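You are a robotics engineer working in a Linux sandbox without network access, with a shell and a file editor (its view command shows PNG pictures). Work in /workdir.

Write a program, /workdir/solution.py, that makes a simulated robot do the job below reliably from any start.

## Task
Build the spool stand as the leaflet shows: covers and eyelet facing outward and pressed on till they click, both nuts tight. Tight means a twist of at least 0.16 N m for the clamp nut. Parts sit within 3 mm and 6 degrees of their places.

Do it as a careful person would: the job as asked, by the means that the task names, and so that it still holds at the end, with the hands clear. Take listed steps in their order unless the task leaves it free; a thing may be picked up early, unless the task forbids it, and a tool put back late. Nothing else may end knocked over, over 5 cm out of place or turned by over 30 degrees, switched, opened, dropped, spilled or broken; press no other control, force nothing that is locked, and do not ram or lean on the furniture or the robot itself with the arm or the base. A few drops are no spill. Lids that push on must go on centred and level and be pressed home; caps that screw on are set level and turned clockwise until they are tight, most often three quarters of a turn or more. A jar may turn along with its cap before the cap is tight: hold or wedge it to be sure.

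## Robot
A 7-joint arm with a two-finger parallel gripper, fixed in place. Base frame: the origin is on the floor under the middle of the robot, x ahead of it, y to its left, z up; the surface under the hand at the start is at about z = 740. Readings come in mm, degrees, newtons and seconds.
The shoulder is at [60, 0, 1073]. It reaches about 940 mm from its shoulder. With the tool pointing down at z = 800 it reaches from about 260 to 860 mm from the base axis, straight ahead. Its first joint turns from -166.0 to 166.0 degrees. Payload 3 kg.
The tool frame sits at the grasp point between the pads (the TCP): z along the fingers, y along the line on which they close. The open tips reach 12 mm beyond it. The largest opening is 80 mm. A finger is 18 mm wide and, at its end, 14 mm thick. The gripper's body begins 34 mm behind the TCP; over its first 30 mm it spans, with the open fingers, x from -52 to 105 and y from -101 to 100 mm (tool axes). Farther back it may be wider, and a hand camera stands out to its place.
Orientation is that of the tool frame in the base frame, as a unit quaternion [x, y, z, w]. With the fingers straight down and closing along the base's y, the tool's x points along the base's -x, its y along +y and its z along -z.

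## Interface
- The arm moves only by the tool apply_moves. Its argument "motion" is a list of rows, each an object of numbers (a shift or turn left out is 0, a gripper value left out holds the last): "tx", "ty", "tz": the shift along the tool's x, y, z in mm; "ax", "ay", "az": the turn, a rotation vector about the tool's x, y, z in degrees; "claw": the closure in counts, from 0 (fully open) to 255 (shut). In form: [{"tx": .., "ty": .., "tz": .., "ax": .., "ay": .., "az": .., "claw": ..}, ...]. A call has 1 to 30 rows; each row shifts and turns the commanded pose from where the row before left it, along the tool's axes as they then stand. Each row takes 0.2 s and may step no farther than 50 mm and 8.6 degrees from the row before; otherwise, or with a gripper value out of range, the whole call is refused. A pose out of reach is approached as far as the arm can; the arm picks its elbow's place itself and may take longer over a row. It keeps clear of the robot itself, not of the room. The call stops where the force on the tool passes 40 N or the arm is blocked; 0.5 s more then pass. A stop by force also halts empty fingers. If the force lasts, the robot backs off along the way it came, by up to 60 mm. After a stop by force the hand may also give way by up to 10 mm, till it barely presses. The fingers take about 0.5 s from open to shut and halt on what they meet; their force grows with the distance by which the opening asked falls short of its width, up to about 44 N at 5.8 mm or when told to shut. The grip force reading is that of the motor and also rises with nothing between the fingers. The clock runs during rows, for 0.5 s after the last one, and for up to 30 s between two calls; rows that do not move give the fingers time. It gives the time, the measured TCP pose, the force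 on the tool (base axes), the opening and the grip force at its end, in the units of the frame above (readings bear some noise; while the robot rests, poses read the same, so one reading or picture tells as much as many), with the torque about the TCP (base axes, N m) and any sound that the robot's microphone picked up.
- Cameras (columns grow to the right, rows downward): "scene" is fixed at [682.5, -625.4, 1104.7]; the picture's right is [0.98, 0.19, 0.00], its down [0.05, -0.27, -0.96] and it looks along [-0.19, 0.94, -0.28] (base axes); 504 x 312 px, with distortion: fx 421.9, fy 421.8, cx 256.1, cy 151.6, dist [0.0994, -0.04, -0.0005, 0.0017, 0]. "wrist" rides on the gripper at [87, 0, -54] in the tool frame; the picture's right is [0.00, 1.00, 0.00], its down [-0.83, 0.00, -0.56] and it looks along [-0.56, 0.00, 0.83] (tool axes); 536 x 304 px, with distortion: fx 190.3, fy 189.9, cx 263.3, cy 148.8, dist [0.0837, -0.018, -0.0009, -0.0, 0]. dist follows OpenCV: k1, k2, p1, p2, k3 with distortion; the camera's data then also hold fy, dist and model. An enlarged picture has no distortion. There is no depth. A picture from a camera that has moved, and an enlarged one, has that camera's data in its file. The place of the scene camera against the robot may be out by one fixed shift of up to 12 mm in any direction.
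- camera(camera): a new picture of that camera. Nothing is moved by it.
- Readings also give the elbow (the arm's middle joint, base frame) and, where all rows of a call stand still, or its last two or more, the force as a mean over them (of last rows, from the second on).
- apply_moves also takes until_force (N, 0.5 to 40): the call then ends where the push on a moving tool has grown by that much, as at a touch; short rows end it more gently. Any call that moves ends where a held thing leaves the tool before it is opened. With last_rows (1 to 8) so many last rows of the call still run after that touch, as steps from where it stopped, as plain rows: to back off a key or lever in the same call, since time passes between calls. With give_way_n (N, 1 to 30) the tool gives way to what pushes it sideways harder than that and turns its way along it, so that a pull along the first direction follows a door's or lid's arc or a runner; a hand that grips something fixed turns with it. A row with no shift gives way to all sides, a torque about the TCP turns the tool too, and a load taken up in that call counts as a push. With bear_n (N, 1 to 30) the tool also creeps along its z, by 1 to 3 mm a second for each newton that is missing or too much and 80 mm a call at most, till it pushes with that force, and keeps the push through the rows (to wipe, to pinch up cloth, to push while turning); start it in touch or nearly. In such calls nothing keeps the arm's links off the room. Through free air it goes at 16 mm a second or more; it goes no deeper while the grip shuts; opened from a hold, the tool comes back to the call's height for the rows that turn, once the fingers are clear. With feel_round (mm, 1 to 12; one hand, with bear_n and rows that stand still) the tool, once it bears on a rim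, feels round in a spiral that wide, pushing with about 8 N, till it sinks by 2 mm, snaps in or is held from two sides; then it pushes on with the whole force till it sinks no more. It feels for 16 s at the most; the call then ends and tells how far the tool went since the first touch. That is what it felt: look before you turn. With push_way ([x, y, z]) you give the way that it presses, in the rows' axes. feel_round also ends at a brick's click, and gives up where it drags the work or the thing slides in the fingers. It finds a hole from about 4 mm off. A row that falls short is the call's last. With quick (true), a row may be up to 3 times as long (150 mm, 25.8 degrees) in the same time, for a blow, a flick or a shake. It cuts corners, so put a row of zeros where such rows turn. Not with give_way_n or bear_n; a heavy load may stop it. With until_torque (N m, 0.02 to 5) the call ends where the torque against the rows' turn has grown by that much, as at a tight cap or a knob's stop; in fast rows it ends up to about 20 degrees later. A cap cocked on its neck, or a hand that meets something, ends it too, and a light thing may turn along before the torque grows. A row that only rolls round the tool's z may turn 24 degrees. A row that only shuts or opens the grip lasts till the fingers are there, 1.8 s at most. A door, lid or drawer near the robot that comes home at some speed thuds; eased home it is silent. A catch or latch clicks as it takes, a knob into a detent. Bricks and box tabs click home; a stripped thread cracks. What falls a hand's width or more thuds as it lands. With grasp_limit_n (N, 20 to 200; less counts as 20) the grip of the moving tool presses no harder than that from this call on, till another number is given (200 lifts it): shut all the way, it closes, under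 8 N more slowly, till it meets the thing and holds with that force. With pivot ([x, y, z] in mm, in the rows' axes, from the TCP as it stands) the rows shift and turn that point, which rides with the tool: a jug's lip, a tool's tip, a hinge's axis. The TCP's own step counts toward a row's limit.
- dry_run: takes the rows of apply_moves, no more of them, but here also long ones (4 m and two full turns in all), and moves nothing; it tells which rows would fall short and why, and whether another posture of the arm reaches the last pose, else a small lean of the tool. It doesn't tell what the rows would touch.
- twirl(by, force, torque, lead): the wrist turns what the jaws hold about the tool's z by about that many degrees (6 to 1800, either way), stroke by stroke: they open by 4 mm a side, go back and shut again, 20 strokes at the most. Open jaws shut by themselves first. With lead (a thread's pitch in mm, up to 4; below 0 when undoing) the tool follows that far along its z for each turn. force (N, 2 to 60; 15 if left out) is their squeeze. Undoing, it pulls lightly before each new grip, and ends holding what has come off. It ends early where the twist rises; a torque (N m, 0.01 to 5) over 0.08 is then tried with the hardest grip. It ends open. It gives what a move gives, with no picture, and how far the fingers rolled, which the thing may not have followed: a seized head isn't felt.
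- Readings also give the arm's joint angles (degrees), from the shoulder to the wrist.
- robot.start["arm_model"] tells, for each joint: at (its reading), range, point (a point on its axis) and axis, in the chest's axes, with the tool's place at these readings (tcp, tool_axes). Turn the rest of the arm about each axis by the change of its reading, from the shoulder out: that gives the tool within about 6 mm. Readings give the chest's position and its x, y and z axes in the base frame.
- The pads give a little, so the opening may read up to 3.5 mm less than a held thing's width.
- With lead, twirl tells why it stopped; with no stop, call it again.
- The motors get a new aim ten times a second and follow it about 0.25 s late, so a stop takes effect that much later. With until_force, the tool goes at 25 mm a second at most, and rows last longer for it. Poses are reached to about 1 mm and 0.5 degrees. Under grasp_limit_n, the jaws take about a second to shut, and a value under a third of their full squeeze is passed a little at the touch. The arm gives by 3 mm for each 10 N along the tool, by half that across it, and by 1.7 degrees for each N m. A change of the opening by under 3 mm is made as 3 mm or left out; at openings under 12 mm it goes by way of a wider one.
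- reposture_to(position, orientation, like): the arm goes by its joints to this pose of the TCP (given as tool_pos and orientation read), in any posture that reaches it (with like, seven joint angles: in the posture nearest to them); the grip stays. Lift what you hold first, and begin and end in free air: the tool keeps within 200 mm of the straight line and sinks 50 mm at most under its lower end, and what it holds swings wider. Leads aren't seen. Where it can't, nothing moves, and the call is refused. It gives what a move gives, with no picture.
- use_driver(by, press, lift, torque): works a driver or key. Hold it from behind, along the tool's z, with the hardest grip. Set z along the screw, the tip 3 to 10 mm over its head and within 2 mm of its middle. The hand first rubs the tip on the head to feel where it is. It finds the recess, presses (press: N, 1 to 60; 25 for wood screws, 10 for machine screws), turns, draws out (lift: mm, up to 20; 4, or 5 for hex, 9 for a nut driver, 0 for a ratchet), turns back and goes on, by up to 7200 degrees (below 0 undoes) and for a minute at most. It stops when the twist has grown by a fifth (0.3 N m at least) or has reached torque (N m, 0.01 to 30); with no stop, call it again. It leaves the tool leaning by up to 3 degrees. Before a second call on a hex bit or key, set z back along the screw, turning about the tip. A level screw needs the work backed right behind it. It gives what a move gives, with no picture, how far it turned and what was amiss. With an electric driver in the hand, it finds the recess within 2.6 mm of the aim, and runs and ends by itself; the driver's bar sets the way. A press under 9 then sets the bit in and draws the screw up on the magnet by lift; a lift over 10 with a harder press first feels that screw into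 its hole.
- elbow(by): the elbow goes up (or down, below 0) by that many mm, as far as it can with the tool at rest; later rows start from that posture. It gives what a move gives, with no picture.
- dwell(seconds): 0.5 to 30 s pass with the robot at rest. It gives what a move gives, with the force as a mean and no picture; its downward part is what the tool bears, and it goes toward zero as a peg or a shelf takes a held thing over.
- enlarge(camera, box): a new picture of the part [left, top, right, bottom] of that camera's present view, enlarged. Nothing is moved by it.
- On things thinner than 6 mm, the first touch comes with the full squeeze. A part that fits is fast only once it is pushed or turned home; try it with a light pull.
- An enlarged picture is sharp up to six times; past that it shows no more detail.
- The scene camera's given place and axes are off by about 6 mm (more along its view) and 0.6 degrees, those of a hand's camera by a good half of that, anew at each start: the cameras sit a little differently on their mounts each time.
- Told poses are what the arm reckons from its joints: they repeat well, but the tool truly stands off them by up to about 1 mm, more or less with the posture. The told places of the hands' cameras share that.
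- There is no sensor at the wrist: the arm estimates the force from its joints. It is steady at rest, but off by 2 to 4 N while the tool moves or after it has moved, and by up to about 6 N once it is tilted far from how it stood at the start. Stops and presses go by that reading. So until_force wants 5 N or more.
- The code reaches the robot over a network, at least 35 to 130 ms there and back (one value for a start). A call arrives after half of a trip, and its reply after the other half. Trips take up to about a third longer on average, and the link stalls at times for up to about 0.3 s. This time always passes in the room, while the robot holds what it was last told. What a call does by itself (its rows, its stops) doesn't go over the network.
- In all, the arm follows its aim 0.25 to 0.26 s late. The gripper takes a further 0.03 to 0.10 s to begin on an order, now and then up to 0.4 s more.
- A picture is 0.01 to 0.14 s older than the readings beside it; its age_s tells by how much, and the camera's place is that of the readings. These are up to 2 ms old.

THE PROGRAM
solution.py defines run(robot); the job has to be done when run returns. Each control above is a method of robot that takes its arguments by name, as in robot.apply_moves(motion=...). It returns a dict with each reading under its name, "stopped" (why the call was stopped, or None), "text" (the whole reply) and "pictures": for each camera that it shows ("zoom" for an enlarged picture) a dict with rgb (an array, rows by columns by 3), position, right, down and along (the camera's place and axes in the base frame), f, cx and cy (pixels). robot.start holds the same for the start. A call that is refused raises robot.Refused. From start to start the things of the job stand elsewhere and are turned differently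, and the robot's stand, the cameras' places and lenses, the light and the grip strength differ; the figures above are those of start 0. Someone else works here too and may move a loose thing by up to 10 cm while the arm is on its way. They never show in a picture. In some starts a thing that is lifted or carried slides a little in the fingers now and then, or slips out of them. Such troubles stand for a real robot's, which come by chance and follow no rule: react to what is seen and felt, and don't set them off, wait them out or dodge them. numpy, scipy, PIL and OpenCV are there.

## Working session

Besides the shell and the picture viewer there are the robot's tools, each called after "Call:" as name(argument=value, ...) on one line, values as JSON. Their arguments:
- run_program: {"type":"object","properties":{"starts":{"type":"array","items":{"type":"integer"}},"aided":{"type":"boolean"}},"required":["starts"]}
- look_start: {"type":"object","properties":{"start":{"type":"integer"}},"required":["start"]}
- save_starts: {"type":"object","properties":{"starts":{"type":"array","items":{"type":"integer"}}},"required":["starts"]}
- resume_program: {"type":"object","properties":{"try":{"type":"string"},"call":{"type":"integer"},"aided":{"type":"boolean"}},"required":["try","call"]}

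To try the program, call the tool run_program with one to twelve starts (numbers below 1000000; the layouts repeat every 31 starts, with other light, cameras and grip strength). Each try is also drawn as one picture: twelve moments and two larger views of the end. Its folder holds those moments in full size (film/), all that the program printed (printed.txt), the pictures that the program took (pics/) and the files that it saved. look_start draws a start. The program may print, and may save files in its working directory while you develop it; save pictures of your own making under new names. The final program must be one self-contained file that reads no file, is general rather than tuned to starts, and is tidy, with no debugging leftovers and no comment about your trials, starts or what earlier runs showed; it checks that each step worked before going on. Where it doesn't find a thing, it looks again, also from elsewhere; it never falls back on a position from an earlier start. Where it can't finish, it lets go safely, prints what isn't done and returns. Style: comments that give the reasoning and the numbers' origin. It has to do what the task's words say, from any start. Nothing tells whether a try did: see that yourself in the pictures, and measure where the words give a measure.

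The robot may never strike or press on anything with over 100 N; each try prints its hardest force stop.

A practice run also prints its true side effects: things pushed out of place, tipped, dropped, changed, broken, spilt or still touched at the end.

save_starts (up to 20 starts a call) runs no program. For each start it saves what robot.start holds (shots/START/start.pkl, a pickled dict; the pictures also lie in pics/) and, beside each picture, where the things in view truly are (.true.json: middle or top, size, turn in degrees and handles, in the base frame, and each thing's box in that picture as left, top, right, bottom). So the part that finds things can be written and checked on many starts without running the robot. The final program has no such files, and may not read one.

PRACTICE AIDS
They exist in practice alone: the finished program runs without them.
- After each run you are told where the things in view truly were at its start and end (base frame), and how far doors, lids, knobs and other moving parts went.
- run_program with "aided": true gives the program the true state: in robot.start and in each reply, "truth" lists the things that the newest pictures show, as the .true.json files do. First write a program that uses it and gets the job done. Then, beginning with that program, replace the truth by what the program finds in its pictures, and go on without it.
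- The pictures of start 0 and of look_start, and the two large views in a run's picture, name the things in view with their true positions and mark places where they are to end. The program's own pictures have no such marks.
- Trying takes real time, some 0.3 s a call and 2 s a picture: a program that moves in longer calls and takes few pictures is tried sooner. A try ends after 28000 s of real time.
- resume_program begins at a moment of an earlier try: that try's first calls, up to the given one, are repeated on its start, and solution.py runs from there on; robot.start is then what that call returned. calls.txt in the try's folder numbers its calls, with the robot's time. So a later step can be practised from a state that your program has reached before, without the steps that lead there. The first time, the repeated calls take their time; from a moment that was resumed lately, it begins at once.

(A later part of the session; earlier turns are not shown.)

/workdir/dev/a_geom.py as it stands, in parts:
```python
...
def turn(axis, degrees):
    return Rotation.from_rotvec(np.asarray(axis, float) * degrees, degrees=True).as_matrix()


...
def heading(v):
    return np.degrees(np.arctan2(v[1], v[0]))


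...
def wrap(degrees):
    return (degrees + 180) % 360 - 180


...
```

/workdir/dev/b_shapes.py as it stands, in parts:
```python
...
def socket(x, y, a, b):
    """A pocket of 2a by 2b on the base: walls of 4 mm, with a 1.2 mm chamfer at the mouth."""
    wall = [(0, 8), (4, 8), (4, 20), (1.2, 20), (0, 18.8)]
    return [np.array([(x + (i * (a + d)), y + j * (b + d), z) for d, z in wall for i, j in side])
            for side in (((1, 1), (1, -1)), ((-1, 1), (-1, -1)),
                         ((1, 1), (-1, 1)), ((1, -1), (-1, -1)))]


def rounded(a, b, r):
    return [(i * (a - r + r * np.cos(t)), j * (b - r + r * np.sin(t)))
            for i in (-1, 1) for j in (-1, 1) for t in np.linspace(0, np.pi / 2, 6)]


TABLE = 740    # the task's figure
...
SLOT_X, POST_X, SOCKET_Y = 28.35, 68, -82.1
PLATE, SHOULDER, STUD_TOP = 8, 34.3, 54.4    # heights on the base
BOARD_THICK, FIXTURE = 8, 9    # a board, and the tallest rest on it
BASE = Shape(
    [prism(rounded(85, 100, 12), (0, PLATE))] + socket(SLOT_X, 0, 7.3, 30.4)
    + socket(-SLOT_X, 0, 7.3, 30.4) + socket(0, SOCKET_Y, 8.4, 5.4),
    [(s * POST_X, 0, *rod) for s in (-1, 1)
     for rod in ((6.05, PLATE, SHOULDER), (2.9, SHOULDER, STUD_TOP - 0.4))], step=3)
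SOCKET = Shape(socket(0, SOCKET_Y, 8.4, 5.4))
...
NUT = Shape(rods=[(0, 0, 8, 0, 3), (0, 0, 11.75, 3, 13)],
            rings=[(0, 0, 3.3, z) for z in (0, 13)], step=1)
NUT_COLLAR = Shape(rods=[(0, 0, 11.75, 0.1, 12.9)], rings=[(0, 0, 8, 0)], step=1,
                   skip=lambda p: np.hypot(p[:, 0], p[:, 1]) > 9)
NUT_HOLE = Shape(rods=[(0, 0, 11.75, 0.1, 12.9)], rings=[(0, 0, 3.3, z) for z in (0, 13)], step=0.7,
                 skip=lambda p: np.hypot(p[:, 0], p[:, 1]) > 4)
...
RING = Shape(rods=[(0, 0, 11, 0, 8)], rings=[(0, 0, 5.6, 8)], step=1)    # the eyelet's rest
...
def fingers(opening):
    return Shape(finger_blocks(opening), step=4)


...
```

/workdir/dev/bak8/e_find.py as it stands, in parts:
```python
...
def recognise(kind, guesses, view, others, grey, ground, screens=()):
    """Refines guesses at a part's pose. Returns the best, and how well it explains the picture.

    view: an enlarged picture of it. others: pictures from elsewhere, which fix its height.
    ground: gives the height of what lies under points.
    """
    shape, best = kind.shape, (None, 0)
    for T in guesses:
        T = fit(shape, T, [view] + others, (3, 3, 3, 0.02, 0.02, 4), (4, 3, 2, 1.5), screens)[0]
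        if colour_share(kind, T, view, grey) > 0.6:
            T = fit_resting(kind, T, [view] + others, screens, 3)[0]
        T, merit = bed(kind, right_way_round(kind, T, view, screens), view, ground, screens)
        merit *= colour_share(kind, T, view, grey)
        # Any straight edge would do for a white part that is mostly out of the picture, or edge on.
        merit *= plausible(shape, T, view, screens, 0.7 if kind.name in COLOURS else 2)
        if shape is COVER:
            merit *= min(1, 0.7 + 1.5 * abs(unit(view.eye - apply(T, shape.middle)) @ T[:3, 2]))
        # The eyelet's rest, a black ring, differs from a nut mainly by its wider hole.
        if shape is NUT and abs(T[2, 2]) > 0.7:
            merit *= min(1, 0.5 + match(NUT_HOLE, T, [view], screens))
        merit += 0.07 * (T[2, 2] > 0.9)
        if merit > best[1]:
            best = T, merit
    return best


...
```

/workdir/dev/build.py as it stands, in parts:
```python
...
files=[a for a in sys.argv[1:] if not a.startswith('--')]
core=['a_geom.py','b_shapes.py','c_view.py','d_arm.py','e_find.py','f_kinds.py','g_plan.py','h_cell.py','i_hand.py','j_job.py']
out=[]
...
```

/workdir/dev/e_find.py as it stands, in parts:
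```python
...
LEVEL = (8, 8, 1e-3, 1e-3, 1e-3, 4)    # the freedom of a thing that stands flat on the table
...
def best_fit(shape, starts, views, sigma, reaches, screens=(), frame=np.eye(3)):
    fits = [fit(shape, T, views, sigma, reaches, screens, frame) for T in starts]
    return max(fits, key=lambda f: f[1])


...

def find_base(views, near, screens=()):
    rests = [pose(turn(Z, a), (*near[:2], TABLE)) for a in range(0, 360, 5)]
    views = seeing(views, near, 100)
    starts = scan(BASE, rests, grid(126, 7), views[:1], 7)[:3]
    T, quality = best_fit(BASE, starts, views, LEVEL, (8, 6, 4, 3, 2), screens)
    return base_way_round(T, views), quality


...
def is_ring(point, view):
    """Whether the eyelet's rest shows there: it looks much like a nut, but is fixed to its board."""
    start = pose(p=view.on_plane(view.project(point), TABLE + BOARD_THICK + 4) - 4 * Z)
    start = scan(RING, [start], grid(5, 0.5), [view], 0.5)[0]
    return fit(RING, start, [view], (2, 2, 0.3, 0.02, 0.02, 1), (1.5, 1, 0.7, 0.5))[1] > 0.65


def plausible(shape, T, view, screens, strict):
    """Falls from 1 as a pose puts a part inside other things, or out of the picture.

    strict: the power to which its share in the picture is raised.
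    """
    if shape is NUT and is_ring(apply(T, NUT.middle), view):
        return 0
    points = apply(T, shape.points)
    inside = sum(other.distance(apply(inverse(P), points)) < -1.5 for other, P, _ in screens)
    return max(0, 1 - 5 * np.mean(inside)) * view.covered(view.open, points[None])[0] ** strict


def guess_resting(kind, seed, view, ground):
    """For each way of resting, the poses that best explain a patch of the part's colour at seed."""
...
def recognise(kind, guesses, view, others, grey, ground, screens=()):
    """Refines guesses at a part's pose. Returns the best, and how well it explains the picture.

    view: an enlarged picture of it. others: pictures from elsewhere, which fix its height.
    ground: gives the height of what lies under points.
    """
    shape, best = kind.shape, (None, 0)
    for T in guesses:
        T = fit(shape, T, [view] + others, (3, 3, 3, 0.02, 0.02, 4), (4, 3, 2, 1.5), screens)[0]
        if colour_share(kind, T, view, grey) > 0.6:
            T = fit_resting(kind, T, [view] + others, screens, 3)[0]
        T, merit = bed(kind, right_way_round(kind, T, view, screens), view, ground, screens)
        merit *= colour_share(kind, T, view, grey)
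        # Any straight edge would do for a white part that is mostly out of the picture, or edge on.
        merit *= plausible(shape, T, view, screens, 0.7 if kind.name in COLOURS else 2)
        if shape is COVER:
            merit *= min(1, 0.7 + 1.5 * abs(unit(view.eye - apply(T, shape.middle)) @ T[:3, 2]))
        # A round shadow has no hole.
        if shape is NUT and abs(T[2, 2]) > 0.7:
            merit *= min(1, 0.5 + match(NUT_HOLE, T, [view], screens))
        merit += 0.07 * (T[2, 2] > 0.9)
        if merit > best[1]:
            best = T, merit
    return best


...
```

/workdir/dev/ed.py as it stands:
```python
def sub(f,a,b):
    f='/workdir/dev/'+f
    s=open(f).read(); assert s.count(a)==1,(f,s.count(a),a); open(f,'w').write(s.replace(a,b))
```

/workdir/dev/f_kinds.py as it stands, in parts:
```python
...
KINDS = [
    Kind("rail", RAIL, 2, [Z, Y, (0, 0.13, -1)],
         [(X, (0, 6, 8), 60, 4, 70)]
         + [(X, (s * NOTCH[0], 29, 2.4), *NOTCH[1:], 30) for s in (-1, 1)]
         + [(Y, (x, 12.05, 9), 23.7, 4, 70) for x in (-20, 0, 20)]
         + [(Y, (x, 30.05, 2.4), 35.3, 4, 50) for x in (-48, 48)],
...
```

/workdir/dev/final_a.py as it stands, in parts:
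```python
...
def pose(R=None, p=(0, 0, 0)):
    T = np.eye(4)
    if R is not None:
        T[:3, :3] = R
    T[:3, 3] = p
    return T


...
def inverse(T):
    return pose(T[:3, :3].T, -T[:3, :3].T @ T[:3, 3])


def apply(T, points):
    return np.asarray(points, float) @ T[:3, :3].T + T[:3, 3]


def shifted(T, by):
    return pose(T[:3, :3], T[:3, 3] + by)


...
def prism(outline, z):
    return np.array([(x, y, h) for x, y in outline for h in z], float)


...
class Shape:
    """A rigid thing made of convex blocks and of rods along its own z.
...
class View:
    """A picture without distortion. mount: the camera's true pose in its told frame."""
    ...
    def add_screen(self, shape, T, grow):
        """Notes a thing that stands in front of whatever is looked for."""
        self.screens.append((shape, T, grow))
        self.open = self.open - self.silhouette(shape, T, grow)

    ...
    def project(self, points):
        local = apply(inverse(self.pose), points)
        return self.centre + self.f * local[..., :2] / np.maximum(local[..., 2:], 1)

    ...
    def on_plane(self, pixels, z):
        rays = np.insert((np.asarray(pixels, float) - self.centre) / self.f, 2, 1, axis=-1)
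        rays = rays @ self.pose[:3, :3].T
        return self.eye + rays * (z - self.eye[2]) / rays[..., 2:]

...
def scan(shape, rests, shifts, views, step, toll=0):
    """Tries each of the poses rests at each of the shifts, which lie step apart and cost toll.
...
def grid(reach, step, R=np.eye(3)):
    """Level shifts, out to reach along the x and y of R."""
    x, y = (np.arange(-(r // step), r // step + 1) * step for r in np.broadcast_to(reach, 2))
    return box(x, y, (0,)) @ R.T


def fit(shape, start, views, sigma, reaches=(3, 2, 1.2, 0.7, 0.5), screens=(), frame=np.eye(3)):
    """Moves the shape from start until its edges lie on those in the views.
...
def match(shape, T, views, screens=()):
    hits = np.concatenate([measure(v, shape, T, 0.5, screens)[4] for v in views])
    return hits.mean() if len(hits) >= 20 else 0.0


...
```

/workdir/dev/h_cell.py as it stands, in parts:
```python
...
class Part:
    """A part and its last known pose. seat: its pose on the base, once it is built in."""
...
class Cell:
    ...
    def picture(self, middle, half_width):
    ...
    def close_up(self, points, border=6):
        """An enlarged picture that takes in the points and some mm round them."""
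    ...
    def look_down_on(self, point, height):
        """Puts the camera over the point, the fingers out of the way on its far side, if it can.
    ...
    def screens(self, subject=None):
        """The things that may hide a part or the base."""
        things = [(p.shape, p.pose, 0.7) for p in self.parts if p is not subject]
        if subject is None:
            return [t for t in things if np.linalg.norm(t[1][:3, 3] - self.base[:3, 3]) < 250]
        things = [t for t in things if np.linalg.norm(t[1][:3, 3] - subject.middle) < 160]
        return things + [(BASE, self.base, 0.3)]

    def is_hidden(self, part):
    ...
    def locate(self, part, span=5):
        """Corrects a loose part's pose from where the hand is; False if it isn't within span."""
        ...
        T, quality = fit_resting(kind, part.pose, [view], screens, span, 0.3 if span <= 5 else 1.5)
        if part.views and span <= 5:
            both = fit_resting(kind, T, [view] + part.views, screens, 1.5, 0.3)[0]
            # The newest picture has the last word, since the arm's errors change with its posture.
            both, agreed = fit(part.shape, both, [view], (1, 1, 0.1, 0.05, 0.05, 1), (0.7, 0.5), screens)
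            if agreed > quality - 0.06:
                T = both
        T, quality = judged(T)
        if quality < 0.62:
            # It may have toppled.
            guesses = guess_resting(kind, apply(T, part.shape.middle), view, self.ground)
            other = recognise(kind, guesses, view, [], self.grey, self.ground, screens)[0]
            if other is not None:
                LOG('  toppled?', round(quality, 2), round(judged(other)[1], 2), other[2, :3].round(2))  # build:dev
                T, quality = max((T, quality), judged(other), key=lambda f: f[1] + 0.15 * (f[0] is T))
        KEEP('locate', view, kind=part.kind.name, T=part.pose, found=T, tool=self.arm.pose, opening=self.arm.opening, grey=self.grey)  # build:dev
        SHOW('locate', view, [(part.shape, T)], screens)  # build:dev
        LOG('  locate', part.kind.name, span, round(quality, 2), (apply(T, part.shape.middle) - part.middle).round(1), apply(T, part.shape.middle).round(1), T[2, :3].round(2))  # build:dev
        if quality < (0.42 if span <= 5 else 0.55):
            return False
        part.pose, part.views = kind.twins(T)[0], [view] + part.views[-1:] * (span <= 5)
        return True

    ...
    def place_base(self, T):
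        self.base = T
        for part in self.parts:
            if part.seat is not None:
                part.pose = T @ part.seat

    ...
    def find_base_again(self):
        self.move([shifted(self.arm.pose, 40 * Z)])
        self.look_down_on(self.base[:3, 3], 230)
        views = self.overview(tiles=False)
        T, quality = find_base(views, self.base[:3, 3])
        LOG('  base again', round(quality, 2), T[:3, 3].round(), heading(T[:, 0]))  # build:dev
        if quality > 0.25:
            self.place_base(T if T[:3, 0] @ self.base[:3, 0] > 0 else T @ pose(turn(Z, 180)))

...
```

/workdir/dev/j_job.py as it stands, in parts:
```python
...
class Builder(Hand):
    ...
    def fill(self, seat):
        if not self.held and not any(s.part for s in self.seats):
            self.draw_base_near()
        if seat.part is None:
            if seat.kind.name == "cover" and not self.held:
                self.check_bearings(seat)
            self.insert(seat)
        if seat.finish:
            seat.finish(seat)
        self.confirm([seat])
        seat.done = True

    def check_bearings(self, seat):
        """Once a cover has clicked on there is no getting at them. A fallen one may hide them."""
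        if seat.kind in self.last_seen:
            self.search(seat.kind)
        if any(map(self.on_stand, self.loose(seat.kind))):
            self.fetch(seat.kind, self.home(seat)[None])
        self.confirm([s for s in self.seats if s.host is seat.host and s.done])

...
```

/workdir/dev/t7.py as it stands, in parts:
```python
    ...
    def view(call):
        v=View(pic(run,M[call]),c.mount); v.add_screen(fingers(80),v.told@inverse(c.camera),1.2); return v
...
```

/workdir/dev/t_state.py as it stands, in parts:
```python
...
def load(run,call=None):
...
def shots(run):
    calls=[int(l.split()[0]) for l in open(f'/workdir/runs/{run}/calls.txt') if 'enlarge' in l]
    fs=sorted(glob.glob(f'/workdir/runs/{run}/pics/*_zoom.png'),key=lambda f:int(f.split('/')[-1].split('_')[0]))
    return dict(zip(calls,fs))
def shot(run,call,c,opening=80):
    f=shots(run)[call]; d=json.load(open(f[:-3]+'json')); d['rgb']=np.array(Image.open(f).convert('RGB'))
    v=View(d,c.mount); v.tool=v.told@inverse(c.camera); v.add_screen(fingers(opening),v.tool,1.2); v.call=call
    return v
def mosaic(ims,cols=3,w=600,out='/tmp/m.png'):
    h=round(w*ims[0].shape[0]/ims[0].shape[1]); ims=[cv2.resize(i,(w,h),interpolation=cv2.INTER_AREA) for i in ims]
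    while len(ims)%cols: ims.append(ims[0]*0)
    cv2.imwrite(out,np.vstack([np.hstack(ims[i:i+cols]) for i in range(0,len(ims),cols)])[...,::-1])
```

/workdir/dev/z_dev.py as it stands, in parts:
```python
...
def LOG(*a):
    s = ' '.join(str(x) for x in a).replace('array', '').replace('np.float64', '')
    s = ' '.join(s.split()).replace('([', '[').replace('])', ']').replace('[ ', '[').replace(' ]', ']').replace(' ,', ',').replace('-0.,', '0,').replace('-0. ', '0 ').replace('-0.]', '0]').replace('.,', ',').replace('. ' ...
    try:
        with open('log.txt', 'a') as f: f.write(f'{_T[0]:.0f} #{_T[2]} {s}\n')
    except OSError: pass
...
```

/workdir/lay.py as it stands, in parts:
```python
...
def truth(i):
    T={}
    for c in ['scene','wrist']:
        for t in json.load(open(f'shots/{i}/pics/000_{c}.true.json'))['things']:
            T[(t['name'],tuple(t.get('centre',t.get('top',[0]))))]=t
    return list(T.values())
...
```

View /tmp/m.png

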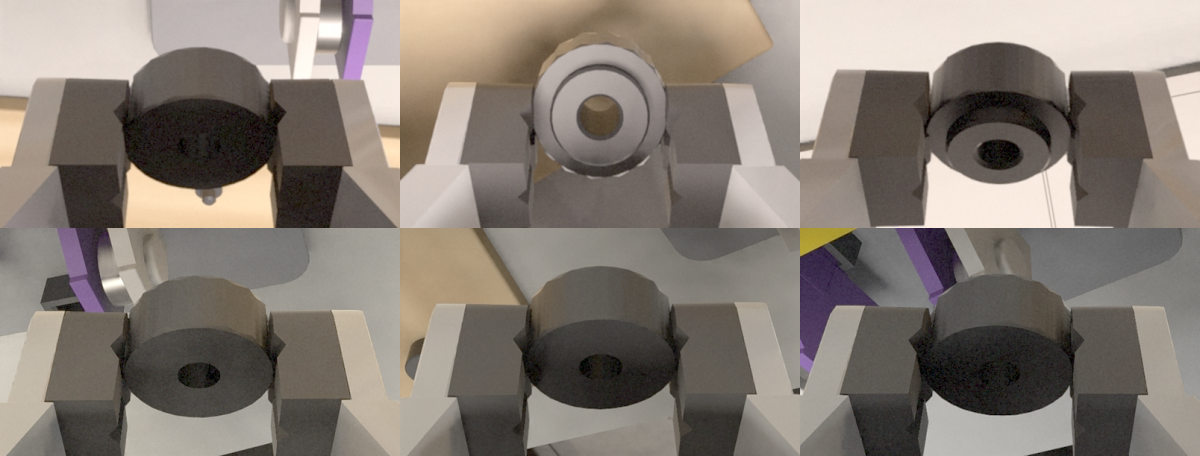

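```bash
cd /workdir/dev; cp bak8/f_kinds.py bak8/e_find.py .; PYTHONPATH=. python3 - <<'E'
from ed import sub
sub('b_shapes.py','''NUT_COLLAR = Shape(rods=[(0, 0, 11.75, 0.1, 12.9)], rings=[(0, 0, 8, 0)], step=1,
                   skip=lambda p: np.hypot(p[:, 0], p[:, 1]) > 9)
''','')
sub('e_find.py','''def plausible(shape, T, view, screens, strict):
    """Falls from 1 as a pose puts a part inside other things, or out of the picture.

    strict: the power to which its share in the picture is raised.
    """
''','''def is_ring(T, view):
    """Whether what seems a nut at T is rather the eyelet's rest, which is fixed to its board."""
    start = pose(p=view.on_plane(view.project(apply(T, NUT.middle)), TABLE + BOARD_THICK + 4) - 4 * Z)
    start = scan(RING, [start], grid(5, 0.5), [view], 0.5)[0]
    quality = fit(RING, start, [view], (2, 2, 0.3, 0.02, 0.02, 1), (1.5, 1, 0.7, 0.5))[1]
    return quality > max(0.65, match(NUT, T, [view]))


def plausible(shape, T, view, screens, strict):
    """Falls from 1 as a pose puts a part inside other things, or out of the picture.

    strict: the power to which its share in the picture is raised.
    """
    if shape is NUT and is_ring(T, view):
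        return 0
''')
sub('e_find.py',"        # The eyelet's rest, a black ring, differs from a nut mainly by its wider hole.\n","        # A round shadow has no hole.\n")
sub('h_cell.py','''        if quality < 0.62:
            # It may have toppled.
''','''        # It may have toppled. A nut looks so much alike either way up that less doubt is enough.
        below, margin = (0.85, 0.05) if part.shape is NUT else (0.62, 0.15)
        if quality < below:
''')
sub('h_cell.py',"f[1] + 0.15 * (f[0] is T))","f[1] + margin * (f[0] is T))")
E
cat > t43.py <<'E'
from t_state import *
import pickle
k=[k for k in KINDS if k.name=='nut'][0]
for run,calls,mid in (('046_start223',(1172,2270,2354,2378,2532,2703,2706),(552,376,756)),('046_start223',(2732,),(665,203,756)),('046_start223',(2761,),(492,477,756)),('046_start228',(3135,3138,3140),(267,469,756)),('046_start228',(1318,),(755,144,756))):
  c=load(run); mid=np.array(mid,float)
  for call in calls:
    v=shot(run,call,c); sc=c.screens(Part(k,pose(p=mid)))
    T,m=recognise(k,guess_resting(k,mid,v,c.ground),v,[],c.grey,c.ground,sc)
    print(run,call,round(m,2),None if T is None else (apply(T,NUT.middle).round(1),T[2,:3].round(2)))
for d in sorted(glob.glob('/workdir/runs/04[36]_*')):
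  run=d.split('/')[-1]; c=load(run); f=open(f'{d}/keep.pkl','rb'); out=[]
  while 1:
    try: d=pickle.load(f)
    except EOFError: break
    if d['tag']=='locate' and d['kind']=='nut':
        pic=d['pic']; pic['rgb']=cv2.imdecode(pic['rgb'],1); v=View(pic,d['mount']); v.add_screen(fingers(round(d['opening'])),d['tool'],1.2)
        c.close_up=lambda *a:v; p=Part(k,d['T']); c.parts=[q for q in c.parts if q.kind is not k]; L=[]; h_cell.LOG=lambda *a:L.append(a); h_cell.KEEP=h_cell.SHOW=lambda *a,**k:0
        ok=c.locate(p); out.append(f"{d['call']}:{L[-1][3]}:{d['T'][2,2]:.0f}>{p.pose[2,2]:.0f}")
  if out: print(run[-3:],*out)
E
python3 t43.py; cd ../runs;  for s in 222 223; do grep -o "('nut'[^)]*180)" 046_start$s/truth.txt | uniq | head -4 | tr '\n' ' '; echo; done
```

```text
046_start223 1172 0.5 (array([552.2, 376.3, 754.5]), array([ 0.,  0., -1.]))
046_start223 2270 0.71 (array([552.2, 376.3, 754.5]), array([-0., -0., -1.]))
046_start223 2354 0.27 (array([550.6, 377.7, 754.5]), array([-0., -0.,  1.]))
046_start223 2378 0.74 (array([551.4, 376.5, 754.5]), array([ 0.,  0., -1.]))
046_start223 2532 0.72 (array([551.4, 376.5, 754.5]), array([ 0.,  0., -1.]))
046_start223 2703 0.83 (array([551.7, 376.2, 754.5]), array([ 0., -0., -1.]))
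046_start223 2706 0.65 (array([551. , 375.8, 754.5]), array([-0., -0., -1.]))
046_start223 2732 0.86 (array([664.9, 202.6, 754.5]), array([ 0.,  0., -1.]))
046_start223 2761 0.84 (array([492.2, 476.8, 754.5]), array([ 0., -0., -1.]))
046_start228 3135 0.07 (array([265.7, 469.9, 754.5]), array([ 0., -0.,  1.]))
046_start228 3138 0.07 (array([267.5, 468.7, 754.5]), array([-0.,  0.,  1.]))
046_start228 3140 0.07 (array([267.7, 466.5, 754.5]), array([ 0., -0.,  1.]))
046_start228 1318 1.04 (array([755.2, 144.1, 754.5]), array([-0.,  0.,  1.]))
125 866:0.92:1>1 1046:0.91:1>1 1070:0.97:1>1
128 897:0.9:1>1 1074:0.99:1>1
130 854:0.97:1>1 1022:0.98:1>1
131 778:0.91:1>1 947:0.94:1>1
132 815:0.97:1>1 989:0.98:1>1
134 790:0.0:1>1 791:0.05:1>1 804:0.96:1>1 958:0.89:1>1
135 1018:0.91:1>1 1194:0.93:1>1 1196:0.92:1>1
137 830:0.98:1>1 985:0.9:1>1
138 821:0.97:1>1 997:0.94:1>1
t93 773:0.98:1>1 944:0.96:1>1
217 1014:0.94:1>1 1041:0.89:-0>-0 1065:0.93:-0>0 1089:0.95:1>1 1255:0.93:1>1
222 1115:0.99:1>1 1141:0.88:1>0 1143:0.95:1>-1 1145:0.88:1>0 1169:0.82:1>-1 1171:0.88:-1>-1 1195:0.96:0>-0 1219:0.9:1>1 1367:0.92:1>1
223 1126:0.97:1>1 1257:0.58:0>-0 1270:0.67:0>0 1271:0.6:0>0 1434:0.93:1>1 2706:0.98:1>-1 2732:0.86:1>-1 2761:0.83:1>-1
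224 1178:0.91:1>1 1204:0.93:1>1 1366:0.95:1>1
225 1043:0.99:1>1 1165:0.54:0>-0 1178:0.7:0>0 1181:0.65:0>0 1183:0.49:1>-1 1184:0.52:1>-0 1186:0.56:-1>0 1314:0.36:-0>-0 1315:0.35:-0>-0 1430:0.92:1>1
228 1146:0.97:1>1 1318:0.97:1>1 2730:0.32:-0>-0 2731:0.33:-0>-0 3042:0.32:-0>-0 3043:0.32:-0>-0 3138:0.0:1>1 3140:0.0:1>1
('nut', 567, 474, 754, 33, 180) ('nut', 588, 214, 754, 32, 180) 
('nut', 552, 376, 754, -96, 180) ('nut', 665, 203, 754, -174, 180) ('nut', 492, 477, 754, -115, 180) ('nut', 679, 446, 848, -64, 180) 
```

```bash
cd /workdir/runs; for s in 218 227; do awk '/DROP bar/{f=1} f' 046_start$s/log.txt | grep -v "inspect\| cost \|STEP\|seed [^b]\|seed be" | cut -d' ' -f2- | cut -c1-110 | head -26;  python3 - <<E
import ast
last=None; n=0
for l in open('046_start$s/truth.txt'):
    c,t=l.split(' ',1); t=[x for x in ast.literal_eval(t) if x[0]=='bar']
    if int(c)>900 and t and t!=last: print(c,t); last=t
E
done
```

```text
#904 DROP bar [-27 -37 96]
#916 seed bar 0 [575 268] 0.58 ([547.6 246.7 788] [0.09 0.1 0.99])
#924 seed bar 0 [567 267] 0.61 ([538.1 241.5 758] [0 0 1])
#924 rescues 32 [(5.0) (5.0) (5.1)]
#924 plan bar w 15.8 tcp [32 0 18] z [0 0 -1] cam 0.0 to ([465 448 748] [0 0 1])
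#927 toppled? 0.6 0.43 [0 0 1]
#927 locate bar 5 0.6 [-3.5 2.5 1.2] [534.7 244 759.2] [-0.01 0.1 0.99]
#927 rescues 60 [(3.4) (3.4) (3.5)]
#927 plan bar w 15.8 tcp [34 0 16] z [0 0 -1] cam 0.01 to ([465 448 748] [0 0 1])
#929 locate bar 5 0.74 [4.7 -5.5 -0.4] [539.4 238.5 758.8] [0.01 -0.06 1]
#929 rescues 52 [(5.9) (5.9) (5.9)]
#929 plan bar w 15.8 tcp [34 0 18] z [0 0 -1] cam -0.01 to ([652 176 748] [0 0 1])
#931 toppled? 0.61 0.46 [0 0 1]
#931 locate bar 5 0.61 [6.6 1.1 -0.8] [546 239.6 758] [0 0 1]
#931 rescues 16 [(5.0) (5.0) (5.7)]
#931 plan bar w 15.8 tcp [-26 0 18] z [0 0 -1] cam -0.0 to ([688 198 748] [0 0 1])
#933 toppled? 0.24 0.55 [0.11 -0.03 0.99]
#933 locate bar 5 0.55 [19.3 22.2 5.2] [565.4 261.8 763.2] [0.11 -0.03 0.99]
#933 plan bar w 15.8 tcp [0 0 13.4] z [0 0 -1] cam -0.11 to None
#935 locate bar 5 0.62 [7.9 -0.6 -3.8] [573.3 261.2 759.5] [0 -0.16 0.99]
#935 rescues 0 []
#935 SETBACK Setback('no way to take the bar')
#945 seed bar 0 [583 276] 0.64 ([542.9 241.5 760.2] [0.02 0.07 1])
#945 rescues 60 [(5.5) (5.5) (5.6)]
#945 plan bar w 15.8 tcp [-28 0 18] z [0 0 -1] cam 0.02 to ([665 183 748] [0 0 1])
#948 toppled? 0.6 0.73 [0.01 -0.07 1]
910 [('bar', 546, 248, 800, 39, 2)]
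1114 [('bar', 543, 251, 800, 43, 2)]
1184 [('bar', 536, 237, 800, 19, 39)]
1188 [('bar', 481, 191, 750, 9, 5)]
#968 DROP bar [20 24 100]
#980 seed bar 0 [580 338] 0.45 ([563.3 311 765.9] [-0.06 -0.58 0.81])
#988 seed bar 0 [576 342] 0.33 ([563.6 317.3 764.3] [-0.2 -0.08 0.98])
#996 seed bar 0 [559 281] 0.32 ([571.5 304.8 758] [0 0 1])
#998 seed bar 0 [581 317] 0.36 ([571.9 305.7 758] [0 0 1])
#1006 heaped bar 0.82 ([564 312.1 782.4] [-0.03 0.62 0.79])
#1006 rescues 20 [(5.3) (5.4) (5.4)]
#1006 plan bar w 15.8 tcp [-34 0 18] z [0 0 -1] cam -0.03 to ([450 472 748] [0 0 1])
#1009 toppled? 0.56 0.21 [0 0 1]
#1009 locate bar 5 0.56 [0.6 1.7 1.7] [564.7 313.8 784.1] [0.04 0.6 0.8]
#1009 rescues 28 [(5.4) (5.4) (5.8)]
#1009 plan bar w 15.8 tcp [-32 0 18] z [0 0 -1] cam -0.04 to ([457 484 748] [0 0 1])
#1011 toppled? 0.49 0.26 [0.01 0.4 0.92]
#1011 locate bar 5 0.49 [-0.8 -0.5 0.6] [563.9 313.3 784.7] [0.04 0.6 0.8]
#1011 rescues 23 [(5.4) (5.4) (5.5)]
#1011 SETBACK Setback('no way to take the bar')
#1021 seed bar 0 [579 332] 0.56 ([563 310.6 758.8] [0.01 -0.07 1])
#1021 rescues 62 [(4.5) (4.5) (4.6)]
#1021 plan bar w 15.8 tcp [26 0 16] z [0 0 -1] cam -0.01 to ([462 471 748] [0 0 1])
#1024 toppled? 0.41 0.46 [0 0 1]
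#1024 locate bar 5 0.41 [-1.9 -0.5 9.1] [561.1 310.1 767.8] [0.01 -0.12 0.99]
#1025 toppled? 0.21 0.55 [0.05 0.12 0.99]
#1025 locate bar 22 0.55 [1.3 3.4 4.1] [564.3 314 762.9] [0.06 0.12 0.99]
#1025 rescues 62 [(3.7) (3.7) (3.9)]
#1025 plan bar w 15.8 tcp [20 0 -8] z [0 0 1] cam 0.06 to ([432 434 762] [0 0 -1])
#1027 toppled? 0.36 0.56 [0.16 0 0.99]
909 [('bar', 639, -8, 758, -43, 0)]
974 [('bar', 564, 313, 785, -123, 146)]
1042 [('bar', 564, 314, 785, -122, 149)]
1055 [('bar', 562, 314, 786, -119, 148)]
1315 [('bar', 447, 470, 752, -135, 180)]
```

```bash
cd /workdir/runs; awk '/DROP nut/{f=1} f' 046_start225/log.txt | grep -v "inspect\| cost \|STEP\|seed [^n]\|seed nut.* 0\.[0-4]" | cut -d' ' -f2- | cut -c1-130 | sed -n 1,42p; python3 - <<E
import ast
last=None; n=0
for l in open('046_start225/truth.txt'):
    c,t=l.split(' ',1); t=[x for x in ast.literal_eval(t) if x[0]=='base' or x[0]=='nut' and x[3]>770]
    if int(c)>1040 and t and t!=last: print(c,t); last=t
E
```

```text
#1053 DROP nut [68 -1 107]
#1162 seed nut 0 [542 348] 0.66 ([539.3 338.4 759.7] [0 1 0])
#1162 plan nut w 13 tcp [0 13.5 6.5] z [0 -1 0] cam 0.0 to ([427 511 760] [0 1 0])
#1165 locate nut 5 0.63 [2.9 -2.2 0] [542.2 336.2 759.7] [0 1 0]
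#1172 grip -13.0 27.6 [-0.16 0.03 0.05] [-0.1 0.1 -0.3] [-0.3 0.1 1.7] [3.2 41.1 30.5 115.2 -37.2 33.6 -66.4]
#1173 SETBACK Setback('the fingers missed the nut')
#1175 plan nut w 13 tcp [0 13.5 6.5] z [0 -1 0] cam 0.0 to ([436 507 760] [0 1 0])
#1178 toppled? 0.38 0.73 [0 1 0]
#1178 locate nut 5 0.73 [-10.1 14.1 5.7] [532.1 350.3 765.4] [0 1 0]
#1178 plan nut w 23.5 tcp [0 10.5 9.5] z [0 -0.97 -0.26] cam 0.26 to ([367 477 760] [0 1 0])
#1181 locate nut 5 0.72 [8.6 -2.9 -5.5] [540.8 347.4 759.9] [0 0.86 0.5]
#1181 rescues 31 [(3.1) (3.1) (3.2)]
#1181 plan nut w 23.5 tcp [0 10 16] z [0 -0.87 -0.5] cam -0.0 to ([384 457 760] [0 1 0])
#1183 toppled? 0.39 0.39 [-0.01 -0.01 1]
#1183 locate nut 5 0.39 [-3.9 -3 0] [536.8 344.4 759.9] [0 0.87 0.49]
#1184 toppled? 0.34 0.78 [0 0.86 -0.51]
#1184 locate nut 22 0.78 [-8 -10.9 1.5] [532.7 336.5 761.4] [0.01 0.86 -0.51]
#1184 plan nut w 23.5 tcp [0 7.5 1.5] z [0 -0.78 0.63] cam 0.15 to ([447 496 760] [0 1 0])
#1186 toppled? 0.53 0.72 [0 0.87 -0.5]
#1186 locate nut 5 0.72 [0.5 -0.1 0] [533.2 336.4 761.4] [0 0.87 -0.5]
#1193 grip 0.9 35.5 [0.45 0.33 -0.31] [0.3 -0.3 0.2] [-2.4 -0.5 2] [18.2 39 17.4 111 -17.7 41.8 10.8]
#1196 ! stopped in row 6: the held thing left the tool; the commanded pose is now the measured one [-0.7 -1.3 0.7]
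#1196 SETBACK Setback('stopped in row 6: the held thing left the tool; the commanded pose is now the measured one')
#1269 seed nut 0 [257 366] 0.51 ([255.4 365.5 754.5] [0 0 1])
#1311 seed nut 0 [166 317] 0.6 ([165 320.7 752.3] [0 1 -0.09])
#1311 plan nut w 23.5 tcp [0 7.5 15.5] z [0 -0.89 -0.45] cam 0.54 to ([142 484 760] [0 1 0])
#1314 toppled? 0.36 0.07 [0 0 1]
#1314 locate nut 5 0.36 [6.6 0.5 -0.2] [171.6 321.2 752.1] [0 0.99 0.14]
#1315 toppled? 0.34 0.08 [0 0 1]
#1315 locate nut 22 0.34 [23.7 -16.3 -0.2] [188.6 304.4 752.1] [0 0.99 0.12]
#1325 seed nut 0 [-47 526] 0.53 ([-53.7 539.1 752.4] [0 0.99 -0.11])
#1427 plan nut w 23.5 tcp [0 0 16.4] z [0 0 -1] cam 0.0 to None
#1430 locate nut 5 0.92 [-0.1 -0.4 0] [722.5 22.9 754.5] [0 0 1]
#1437 grip -0.6 34.8 [0.2 0.21 0.1] [-0.1 0.2 0.2] [-1.6 0.1 2.3] [-1.8 45.8 4 98.5 -4.7 36.1 5]
#1442 base 0.18 [-6 2.84 -0.24] [-0.02 -0.08 0.26] 739.88
#1445 base again 0.29 [517 356 740] -44.55581321338678
#1445 SETBACK Setback("the base wasn't where it had been")
#1445 plan nut w 23.5 tcp [0.1 0.4 16.1] z [0 0 -1] cam 0.24 to None
#1448 base 0.2 [0.46 6.69 0.14] [-0.01 0.01 2.41] 740.14
#1451 base again 0.25 [454 292 740] 138.8811665643187
#1451 SETBACK Setback("the base wasn't where it had been")
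#1451 plan nut w 23.5 tcp [-0.1 0.6 15.8] z [0 0 -1] cam 0.24 to None
1043 [('base', 474, 293, 767, 127, 0)]
1059 [('base', 474, 293, 767, 127, 0), ('nut', 434, 347, 795, 77, 0)]
1200 [('base', 481, 323, 767, 140, 0), ('nut', 429, 367, 795, 90, 0)]
1441 [('base', 481, 323, 767, 140, 0), ('nut', 429, 367, 795, 90, 0), ('nut', 433, 346, 847, -83, 0)]
1445 [('base', 481, 323, 767, 140, 0), ('nut', 429, 367, 795, 90, 0), ('nut', 489, 304, 961, -83, 13)]
1447 [('base', 481, 323, 767, 140, 0), ('nut', 429, 367, 795, 90, 0), ('nut', 469, 404, 847, 91, 1)]
1451 [('base', 481, 323, 767, 140, 0), ('nut', 429, 367, 795, 90, 0), ('nut', 531, 367, 960, -81, 14)]
1453 [('base', 481, 323, 767, 140, 0), ('nut', 429, 367, 795, 90, 0), ('nut', 402, 338, 847, 109, 1)]
1457 [('base', 481, 323, 767, 140, 0), ('nut', 429, 367, 795, 90, 0), ('nut', 467, 304, 961, -82, 14)]
1459 [('base', 481, 323, 767, 140, 0), ('nut', 429, 367, 795, 90, 0), ('nut', 457, 404, 846, 97, 0)]
1463 [('base', 481, 323, 767, 140, 0), ('nut', 429, 367, 795, 90, 0), ('nut', 523, 373, 960, -80, 14)]
1465 [('base', 481, 323, 767, 140, 0), ('nut', 429, 367, 795, 90, 0), ('nut', 457, 405, 847, 98, 0)]
1466 [('base', 481, 323, 767, 140, 0), ('nut', 429, 367, 795, 90, 0), ('nut', 457, 405, 847, 97, 0)]
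1469 [('base', 481, 323, 767, 140, 0), ('nut', 429, 367, 795, 90, 0), ('nut', 524, 373, 961, -80, 14)]
1471 [('base', 481, 323, 767, 140, 0), ('nut', 429, 367, 795, 90, 0), ('nut', 403, 345, 847, 92, 0)]
1475 [('base', 481, 323, 767, 140, 0), ('nut', 429, 367, 795, 90, 0), ('nut', 467, 307, 960, -82, 14)]
1477 [('base', 481, 323, 767, 140, 0), ('nut', 429, 367, 795, 90, 0), ('nut', 458, 404, 846, 96, 0)]
1481 [('base', 481, 323, 767, 140, 0), ('nut', 429, 367, 795, 90, 0), ('nut', 525, 372, 961, -79, 14)]
1483 [('base', 481, 323, 767, 140, 0), ('nut', 429, 367, 795, 90, 0), ('nut', 404, 343, 847, 107, 0)]
1487 [('base', 481, 323, 767, 140, 0), ('nut', 429, 367, 795, 90, 0), ('nut', 467, 307, 961, -82, 14)]
```

```bash
cd /workdir/dev; sed -n 36,50p b_shapes.py; sed -n '/^class Shape/,/def hides/p' a_geom.py | head -75; cat > t45.py <<'E'
from t_state import *
run='046_start225'; c=load(run); truth=np.array([481,323,140])
ims=[]
for call in (1445,1451,1457,1463,1469,1475):
    v=shot(run,call,c,23); ims.append(v.rgb)
    rests=[pose(turn(Z,a),(474,293,TABLE)) for a in range(0,360,5)]
    st=scan(BASE,rests,grid(126,7),[v],7)
    rank=[i for i,T in enumerate(st) if np.linalg.norm(T[:2,3]-truth[:2])<10 and abs(wrap(2*(heading(T[:,0])-truth[2])))<14]
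    T0=pose(turn(Z,140),(481,323,740)); sc=[(p.shape,T0@p.seat,.7) for p in c.parts if p.seat is not None]
    print(call,rank,round(fit(BASE,T0,[v],LEVEL,(8,6,4,3,2))[1],2),round(fit(BASE,T0,[v],LEVEL,(8,6,4,3,2),sc)[1],2),[round(fit(BASE,T,[v],LEVEL,(8,6,4,3,2))[1],2) for T in st[:6]])
mosaic(ims[:3],3,450)
E
python3 t45.py | sed 's/np.float64//g'
```

```text
SLOT_X, POST_X, SOCKET_Y = 28.35, 68, -82.1
PLATE, SHOULDER, STUD_TOP = 8, 34.3, 54.4    # heights on the base
BOARD_THICK, FIXTURE = 8, 9    # a board, and the tallest rest on it

BASE = Shape(
    [prism(rounded(85, 100, 12), (0, PLATE))] + socket(SLOT_X, 0, 7.3, 30.4)
    + socket(-SLOT_X, 0, 7.3, 30.4) + socket(0, SOCKET_Y, 8.4, 5.4),
    [(s * POST_X, 0, *rod) for s in (-1, 1)
     for rod in ((6.05, PLATE, SHOULDER), (2.9, SHOULDER, STUD_TOP - 0.4))], step=3)
SOCKET = Shape(socket(0, SOCKET_Y, 8.4, 5.4))
RAIL = Shape(
    side_plate(12.4, 4.8) + [box((-30, 30), (0.2, 12.1), (0, 13.9)),
                             box((-28, 28), (12.1, 23.9), (0, 13.3))],
    [(s * PIN_X, PIN_Y, 3.85, 4.8, PIN_TIP - 1) for s in (-1, 1)],
    [(s * PIN_X, PIN_Y, 2.9, PIN_TIP) for s in (-1, 1)])
class Shape:
    """A rigid thing made of convex blocks and of rods along its own z.

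    blocks: corner lists. rods: (x, y, radius, z0, z1). rings: (x, y, radius, z), further
    circles that show on a face, such as the mouths of holes. The shape knows its true edges
    (for fitting it to pictures) and its solid (for hidden lines and for clearances).
    """

    def __init__(self, blocks=(), rods=(), rings=(), step=2.0, skip=None):
        self.rods = list(rods)
        self.corners = list(blocks) + [
            np.vstack([circle((x, y, z), r, 16) for z in (z0, z1)]) for x, y, r, z0, z1 in rods]
        hulls = [ConvexHull(c) for c in self.corners]
        faces = [np.unique(h.equations.round(6), axis=0) for h in hulls]
        self.planes = np.vstack(faces)
        self.first = np.cumsum([0] + [len(f) for f in faces[:-1]])
        points, along = [], []
        for hull in hulls[:len(blocks)]:
            for a, b in self._creases(hull):
                n = max(1, round(np.linalg.norm(b - a) / step))
                points += [a + (b - a) * (k + 0.5) / n for k in range(n)]
                along += [unit(b - a)] * n
        rims = [(x, y, r, z) for x, y, r, z0, z1 in rods for z in (z0, z1)]
        points, along = self._with_circles(points, along, rims, step)
        keep = self._on_edge(points, along)
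        self.points, self.along = self._with_circles(points[keep], along[keep], rings, step)
        if skip:
            keep = ~skip(self.points)
            self.points, self.along = self.points[keep], self.along[keep]
        self.step = step
        self.hull = np.vstack(self.corners)
        self.middle = (self.hull.min(0) + self.hull.max(0)) / 2
        self.radius = np.linalg.norm(self.hull - self.middle, axis=1).max()

    @staticmethod
    def _creases(hull):
        for i, (tri, others) in enumerate(zip(hull.simplices, hull.neighbors)):
            for k, j in enumerate(others):
                if j > i and hull.equations[i, :3] @ hull.equations[j, :3] < 0.9:
                    yield hull.points[np.delete(tri, k)]

    @staticmethod
    def _with_circles(points, along, circles, step):
        points, along = list(points), list(along)
        for x, y, r, z in circles:
            ring = circle((0, 0, 0), 1, max(16, round(2 * np.pi * r / step)))
            points += list(ring * r + (x, y, z))
            along += list(np.cross(Z, ring))
        return np.array(points), np.array(along)

    def _on_edge(self, points, along):
        """Drops the seams where two blocks join flush, and edges that are buried."""
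        u = unit(np.cross(along, (0.31, 0.57, 0.76)))
        v = np.cross(along, u)
        ring = circle((0, 0, 0), 0.45, 24)
        inside = sum((self.distance(points + a * u + b * v) < 0).astype(int) for a, b, _ in ring)
        return (abs(inside - 12) > 1) & (inside < 21)

    def distance(self, points):
        """Distance to the solid (a little short off corners); below 0 inside it."""
        d = points @ self.planes[:, :3].T + self.planes[:, 3]
        return np.maximum.reduceat(d, self.first, axis=1).min(1)

    def hides(self, eye, points, grow=-0.12):
1445 [] 0.5 0.68 [(0.29), (0.25), (0.26), (0.19), (0.22), (0.29)]
1451 [] 0.54 0.71 [(0.23), (0.18), (0.21), (0.19), (0.23), (0.17)]
1457 [] 0.51 0.67 [(0.23), (0.29), (0.31), (0.28), (0.26), (0.3)]
1463 [] 0.51 0.72 [(0.26), (0.22), (0.24), (0.23), (0.22), (0.21)]
1469 [] 0.49 0.7 [(0.22), (0.24), (0.24), (0.24), (0.24), (0.19)]
1475 [] 0.51 0.66 [(0.22), (0.24), (0.3), (0.28), (0.25), (0.29)]
```

View /tmp/m.png

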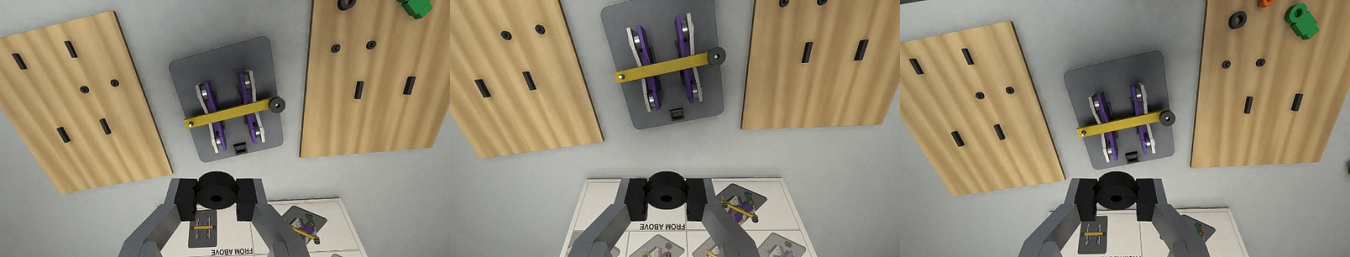

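```bash
cd /workdir/dev; grep -n "find_base(" *_*.py | grep -v "^t"; PYTHONPATH=. python3 - <<'E'
from ed import sub
sub('b_shapes.py','''BASE = Shape(
    [prism(rounded(85, 100, 12), (0, PLATE))] + socket(SLOT_X, 0, 7.3, 30.4)
''','''BASE_PLATE = Shape([prism(rounded(85, 100, 12), (0, PLATE))], step=3)
BASE = Shape(
    BASE_PLATE.corners + socket(SLOT_X, 0, 7.3, 30.4)
''')
sub('b_shapes.py','''SOCKET = Shape(socket(0, SOCKET_Y, 8.4, 5.4))
''','''SOCKET = Shape(socket(0, SOCKET_Y, 8.4, 5.4))
SOCKET_BLOCK = Shape([SOCKET.hull])
''')
sub('e_find.py','''def find_base(views, near, screens=()):
''','''def find_base(views, near):
    """Once rails stand in its sockets, little but the plate's outline gives it away."""
''')
sub('e_find.py','''    starts = scan(BASE, rests, grid(126, 7), views[:1], 7)[:3]
    T, quality = best_fit(BASE, starts, views, LEVEL, (8, 6, 4, 3, 2), screens)
''','''    starts = [T for shape in (BASE, BASE_PLATE) for T in scan(shape, rests, grid(126, 7), views[:1], 7)[:4]]
    T, quality = best_fit(BASE, starts, views, LEVEL, (8, 6, 4, 3, 2))
''')
sub('h_cell.py',"        if quality > 0.25:\n            self.place_base(T if","        if quality > 0.33:\n            self.place_base(T if")
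sub('h_cell.py','''        return things + [(BASE, self.base, 0.3)]
''','''        # The guide's socket is as black as a nut, and one would seem to fit in its hollow.
        return things + [(BASE, self.base, 0.3)] + [(SOCKET_BLOCK, self.base, 0)] * (subject.shape is NUT)
''')
sub('j_job.py','''        if seat.part is None:
            if seat.kind.name == "cover" and not self.held:
''','''        if seat.part is None and not self.has_fallen_in(seat):
            if seat.kind.name == "cover" and not self.held:
''')
sub('j_job.py','''    def check_bearings(self, seat):
''','''    def has_fallen_in(self, seat):
        """Whether a part that was lost right over its seat has dropped into it."""
        kind, home = seat.kind, shifted(self.home(seat), seat.short * Z)
        middle, lost = apply(home, kind.shape.middle), self.last_seen.get(kind)
        if seat.host or self.held or lost is None or np.linalg.norm((lost - middle)[:2]) > 10:
            return False
        self.look_down_on(middle, 170)
        view = self.close_up(apply(home, kind.shape.hull), 10)
        T, quality = fit(kind.shape, home, [view], (1, 1, 1, 1, 1, 1), (2, 1.5, 1, 0.7, 0.5), self.screens())
        LOG('  fallen in?', round(quality, 2), (T[:3, 3] - home[:3, 3]).round(1))  # build:dev
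        if quality < 0.7 or np.linalg.norm(apply(T, kind.shape.middle) - middle) > 3:
            return False
        seat.part = Part(kind, T)
        seat.part.seat = inverse(self.base) @ T
        self.parts.append(seat.part)
        del self.last_seen[kind]
        return True

    def check_bearings(self, seat):
''')
E
cat > t45.py <<'E'
from t_state import *
run='046_start225'; c=load(run)
for call in (1445,1451,1457,1463):
    v=shot(run,call,c,23); t=time.time(); T,q=find_base([v],np.array([474,293,740.])); print(T[:3,3].round(),round(heading(T[:,0])),round(q,2),round(time.time()-t,1))
k=[k for k in KINDS if k.name=='nut'][0]
c=load(run,1056) if 0 else load(run,sorted(int(f.split('_')[-1][:-4]) for f in glob.glob(f'/workdir/runs/{run}/state_*.bin') if int(f.split('_')[-1][:-4])>1053)[0])
for call in (1162,1165,1178,1186):
    v=shot(run,call,c); mid=np.array([538,340,756.]); sc=c.screens(Part(k,pose(p=mid)))
    T,m=recognise(k,guess_resting(k,mid,v,c.ground),v,[],c.grey,c.ground,sc); print(call,round(m,2))
for run,si,calls in (('046_start225',9,range(1056,1062)),('046_start226',8,range(968,975)),('046_start224',8,range(1028,1035)),('046_start220',8,range(1041,1047))):
    c=load(run,sorted(int(f.split('_')[-1][:-4]) for f in glob.glob(f'/workdir/runs/{run}/state_*.bin') if int(f.split('_')[-1][:-4])>=calls[0]-2)[0])
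    seat=c.seats[si]; home=shifted(c.home(seat),seat.short*Z)
    for call in calls:
        if call in shots(run):
            v=shot(run,call,c); T,q=fit(seat.kind.shape,home,[v],(1,)*6,(2,1.5,1,.7,.5),c.screens()); print(run,call,round(q,2),(T[:3,3]-home[:3,3]).round(1))
E
python3 t45.py; grep -h "seed bar" ../runs/04[36]*/log.txt | awk '$1<200{print $8}' | sort -n | tr '\n' ' '
```

```text
e_find.py:107:def find_base(views, near, screens=()):
final_a.py:752:def find_base(views, near, screens=()):
final_a.py:1690:                    base, quality = find_base(views, np.mean(self.boards, axis=0)[:3, 3])
final_a.py:1868:        T, quality = find_base(views, self.base[:3, 3])
h_cell.py:233:                    base, quality = find_base(views, np.mean(self.boards, axis=0)[:3, 3])
h_cell.py:422:        T, quality = find_base(views, self.base[:3, 3])
[558. 316. 740.] -44 0.29 4.1
[445. 355. 740.] 130 0.26 4.2
[461. 301. 740.] 140 0.31 4.1
[462. 302. 740.] 131 0.26 4.0
1162 0.07
1165 0.31
1178 0.17
1186 0.11
046_start225 1059 0.92 [ 0.  -0.4 -0.5]
046_start225 1060 0.7 [ 0.1 -0.2 -0.5]
046_start225 1061 0.76 [ 0.1 -0.2 -0.5]
046_start226 972 0.86 [ 0.  -0.3 -0.4]
046_start226 973 0.69 [-0.6  0.3  0.8]
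046_start226 974 0.68 [-0.4  0.2  0.8]
046_start224 1032 0.76 [0.1 0.4 2.5]
046_start224 1033 0.73 [1.8 0.2 1. ]
046_start224 1034 0.69 [1.6 0.3 1.4]
046_start220 1045 0.4 [-0.2  1.8  0.8]
046_start220 1046 0.24 [-1.   0.1 -0.4]
([584.6 ([628.7 ([629.9 ([631.3 ([632.8 ([640.2 ([642.8 ([668.2 ([694.5 ([708 ([717.8 ([740.1 0.21 0.69 0.71 0.71 0.74 0.77 0.78 0.8 0.93 0.95 0.97 0.99 1.0 
```

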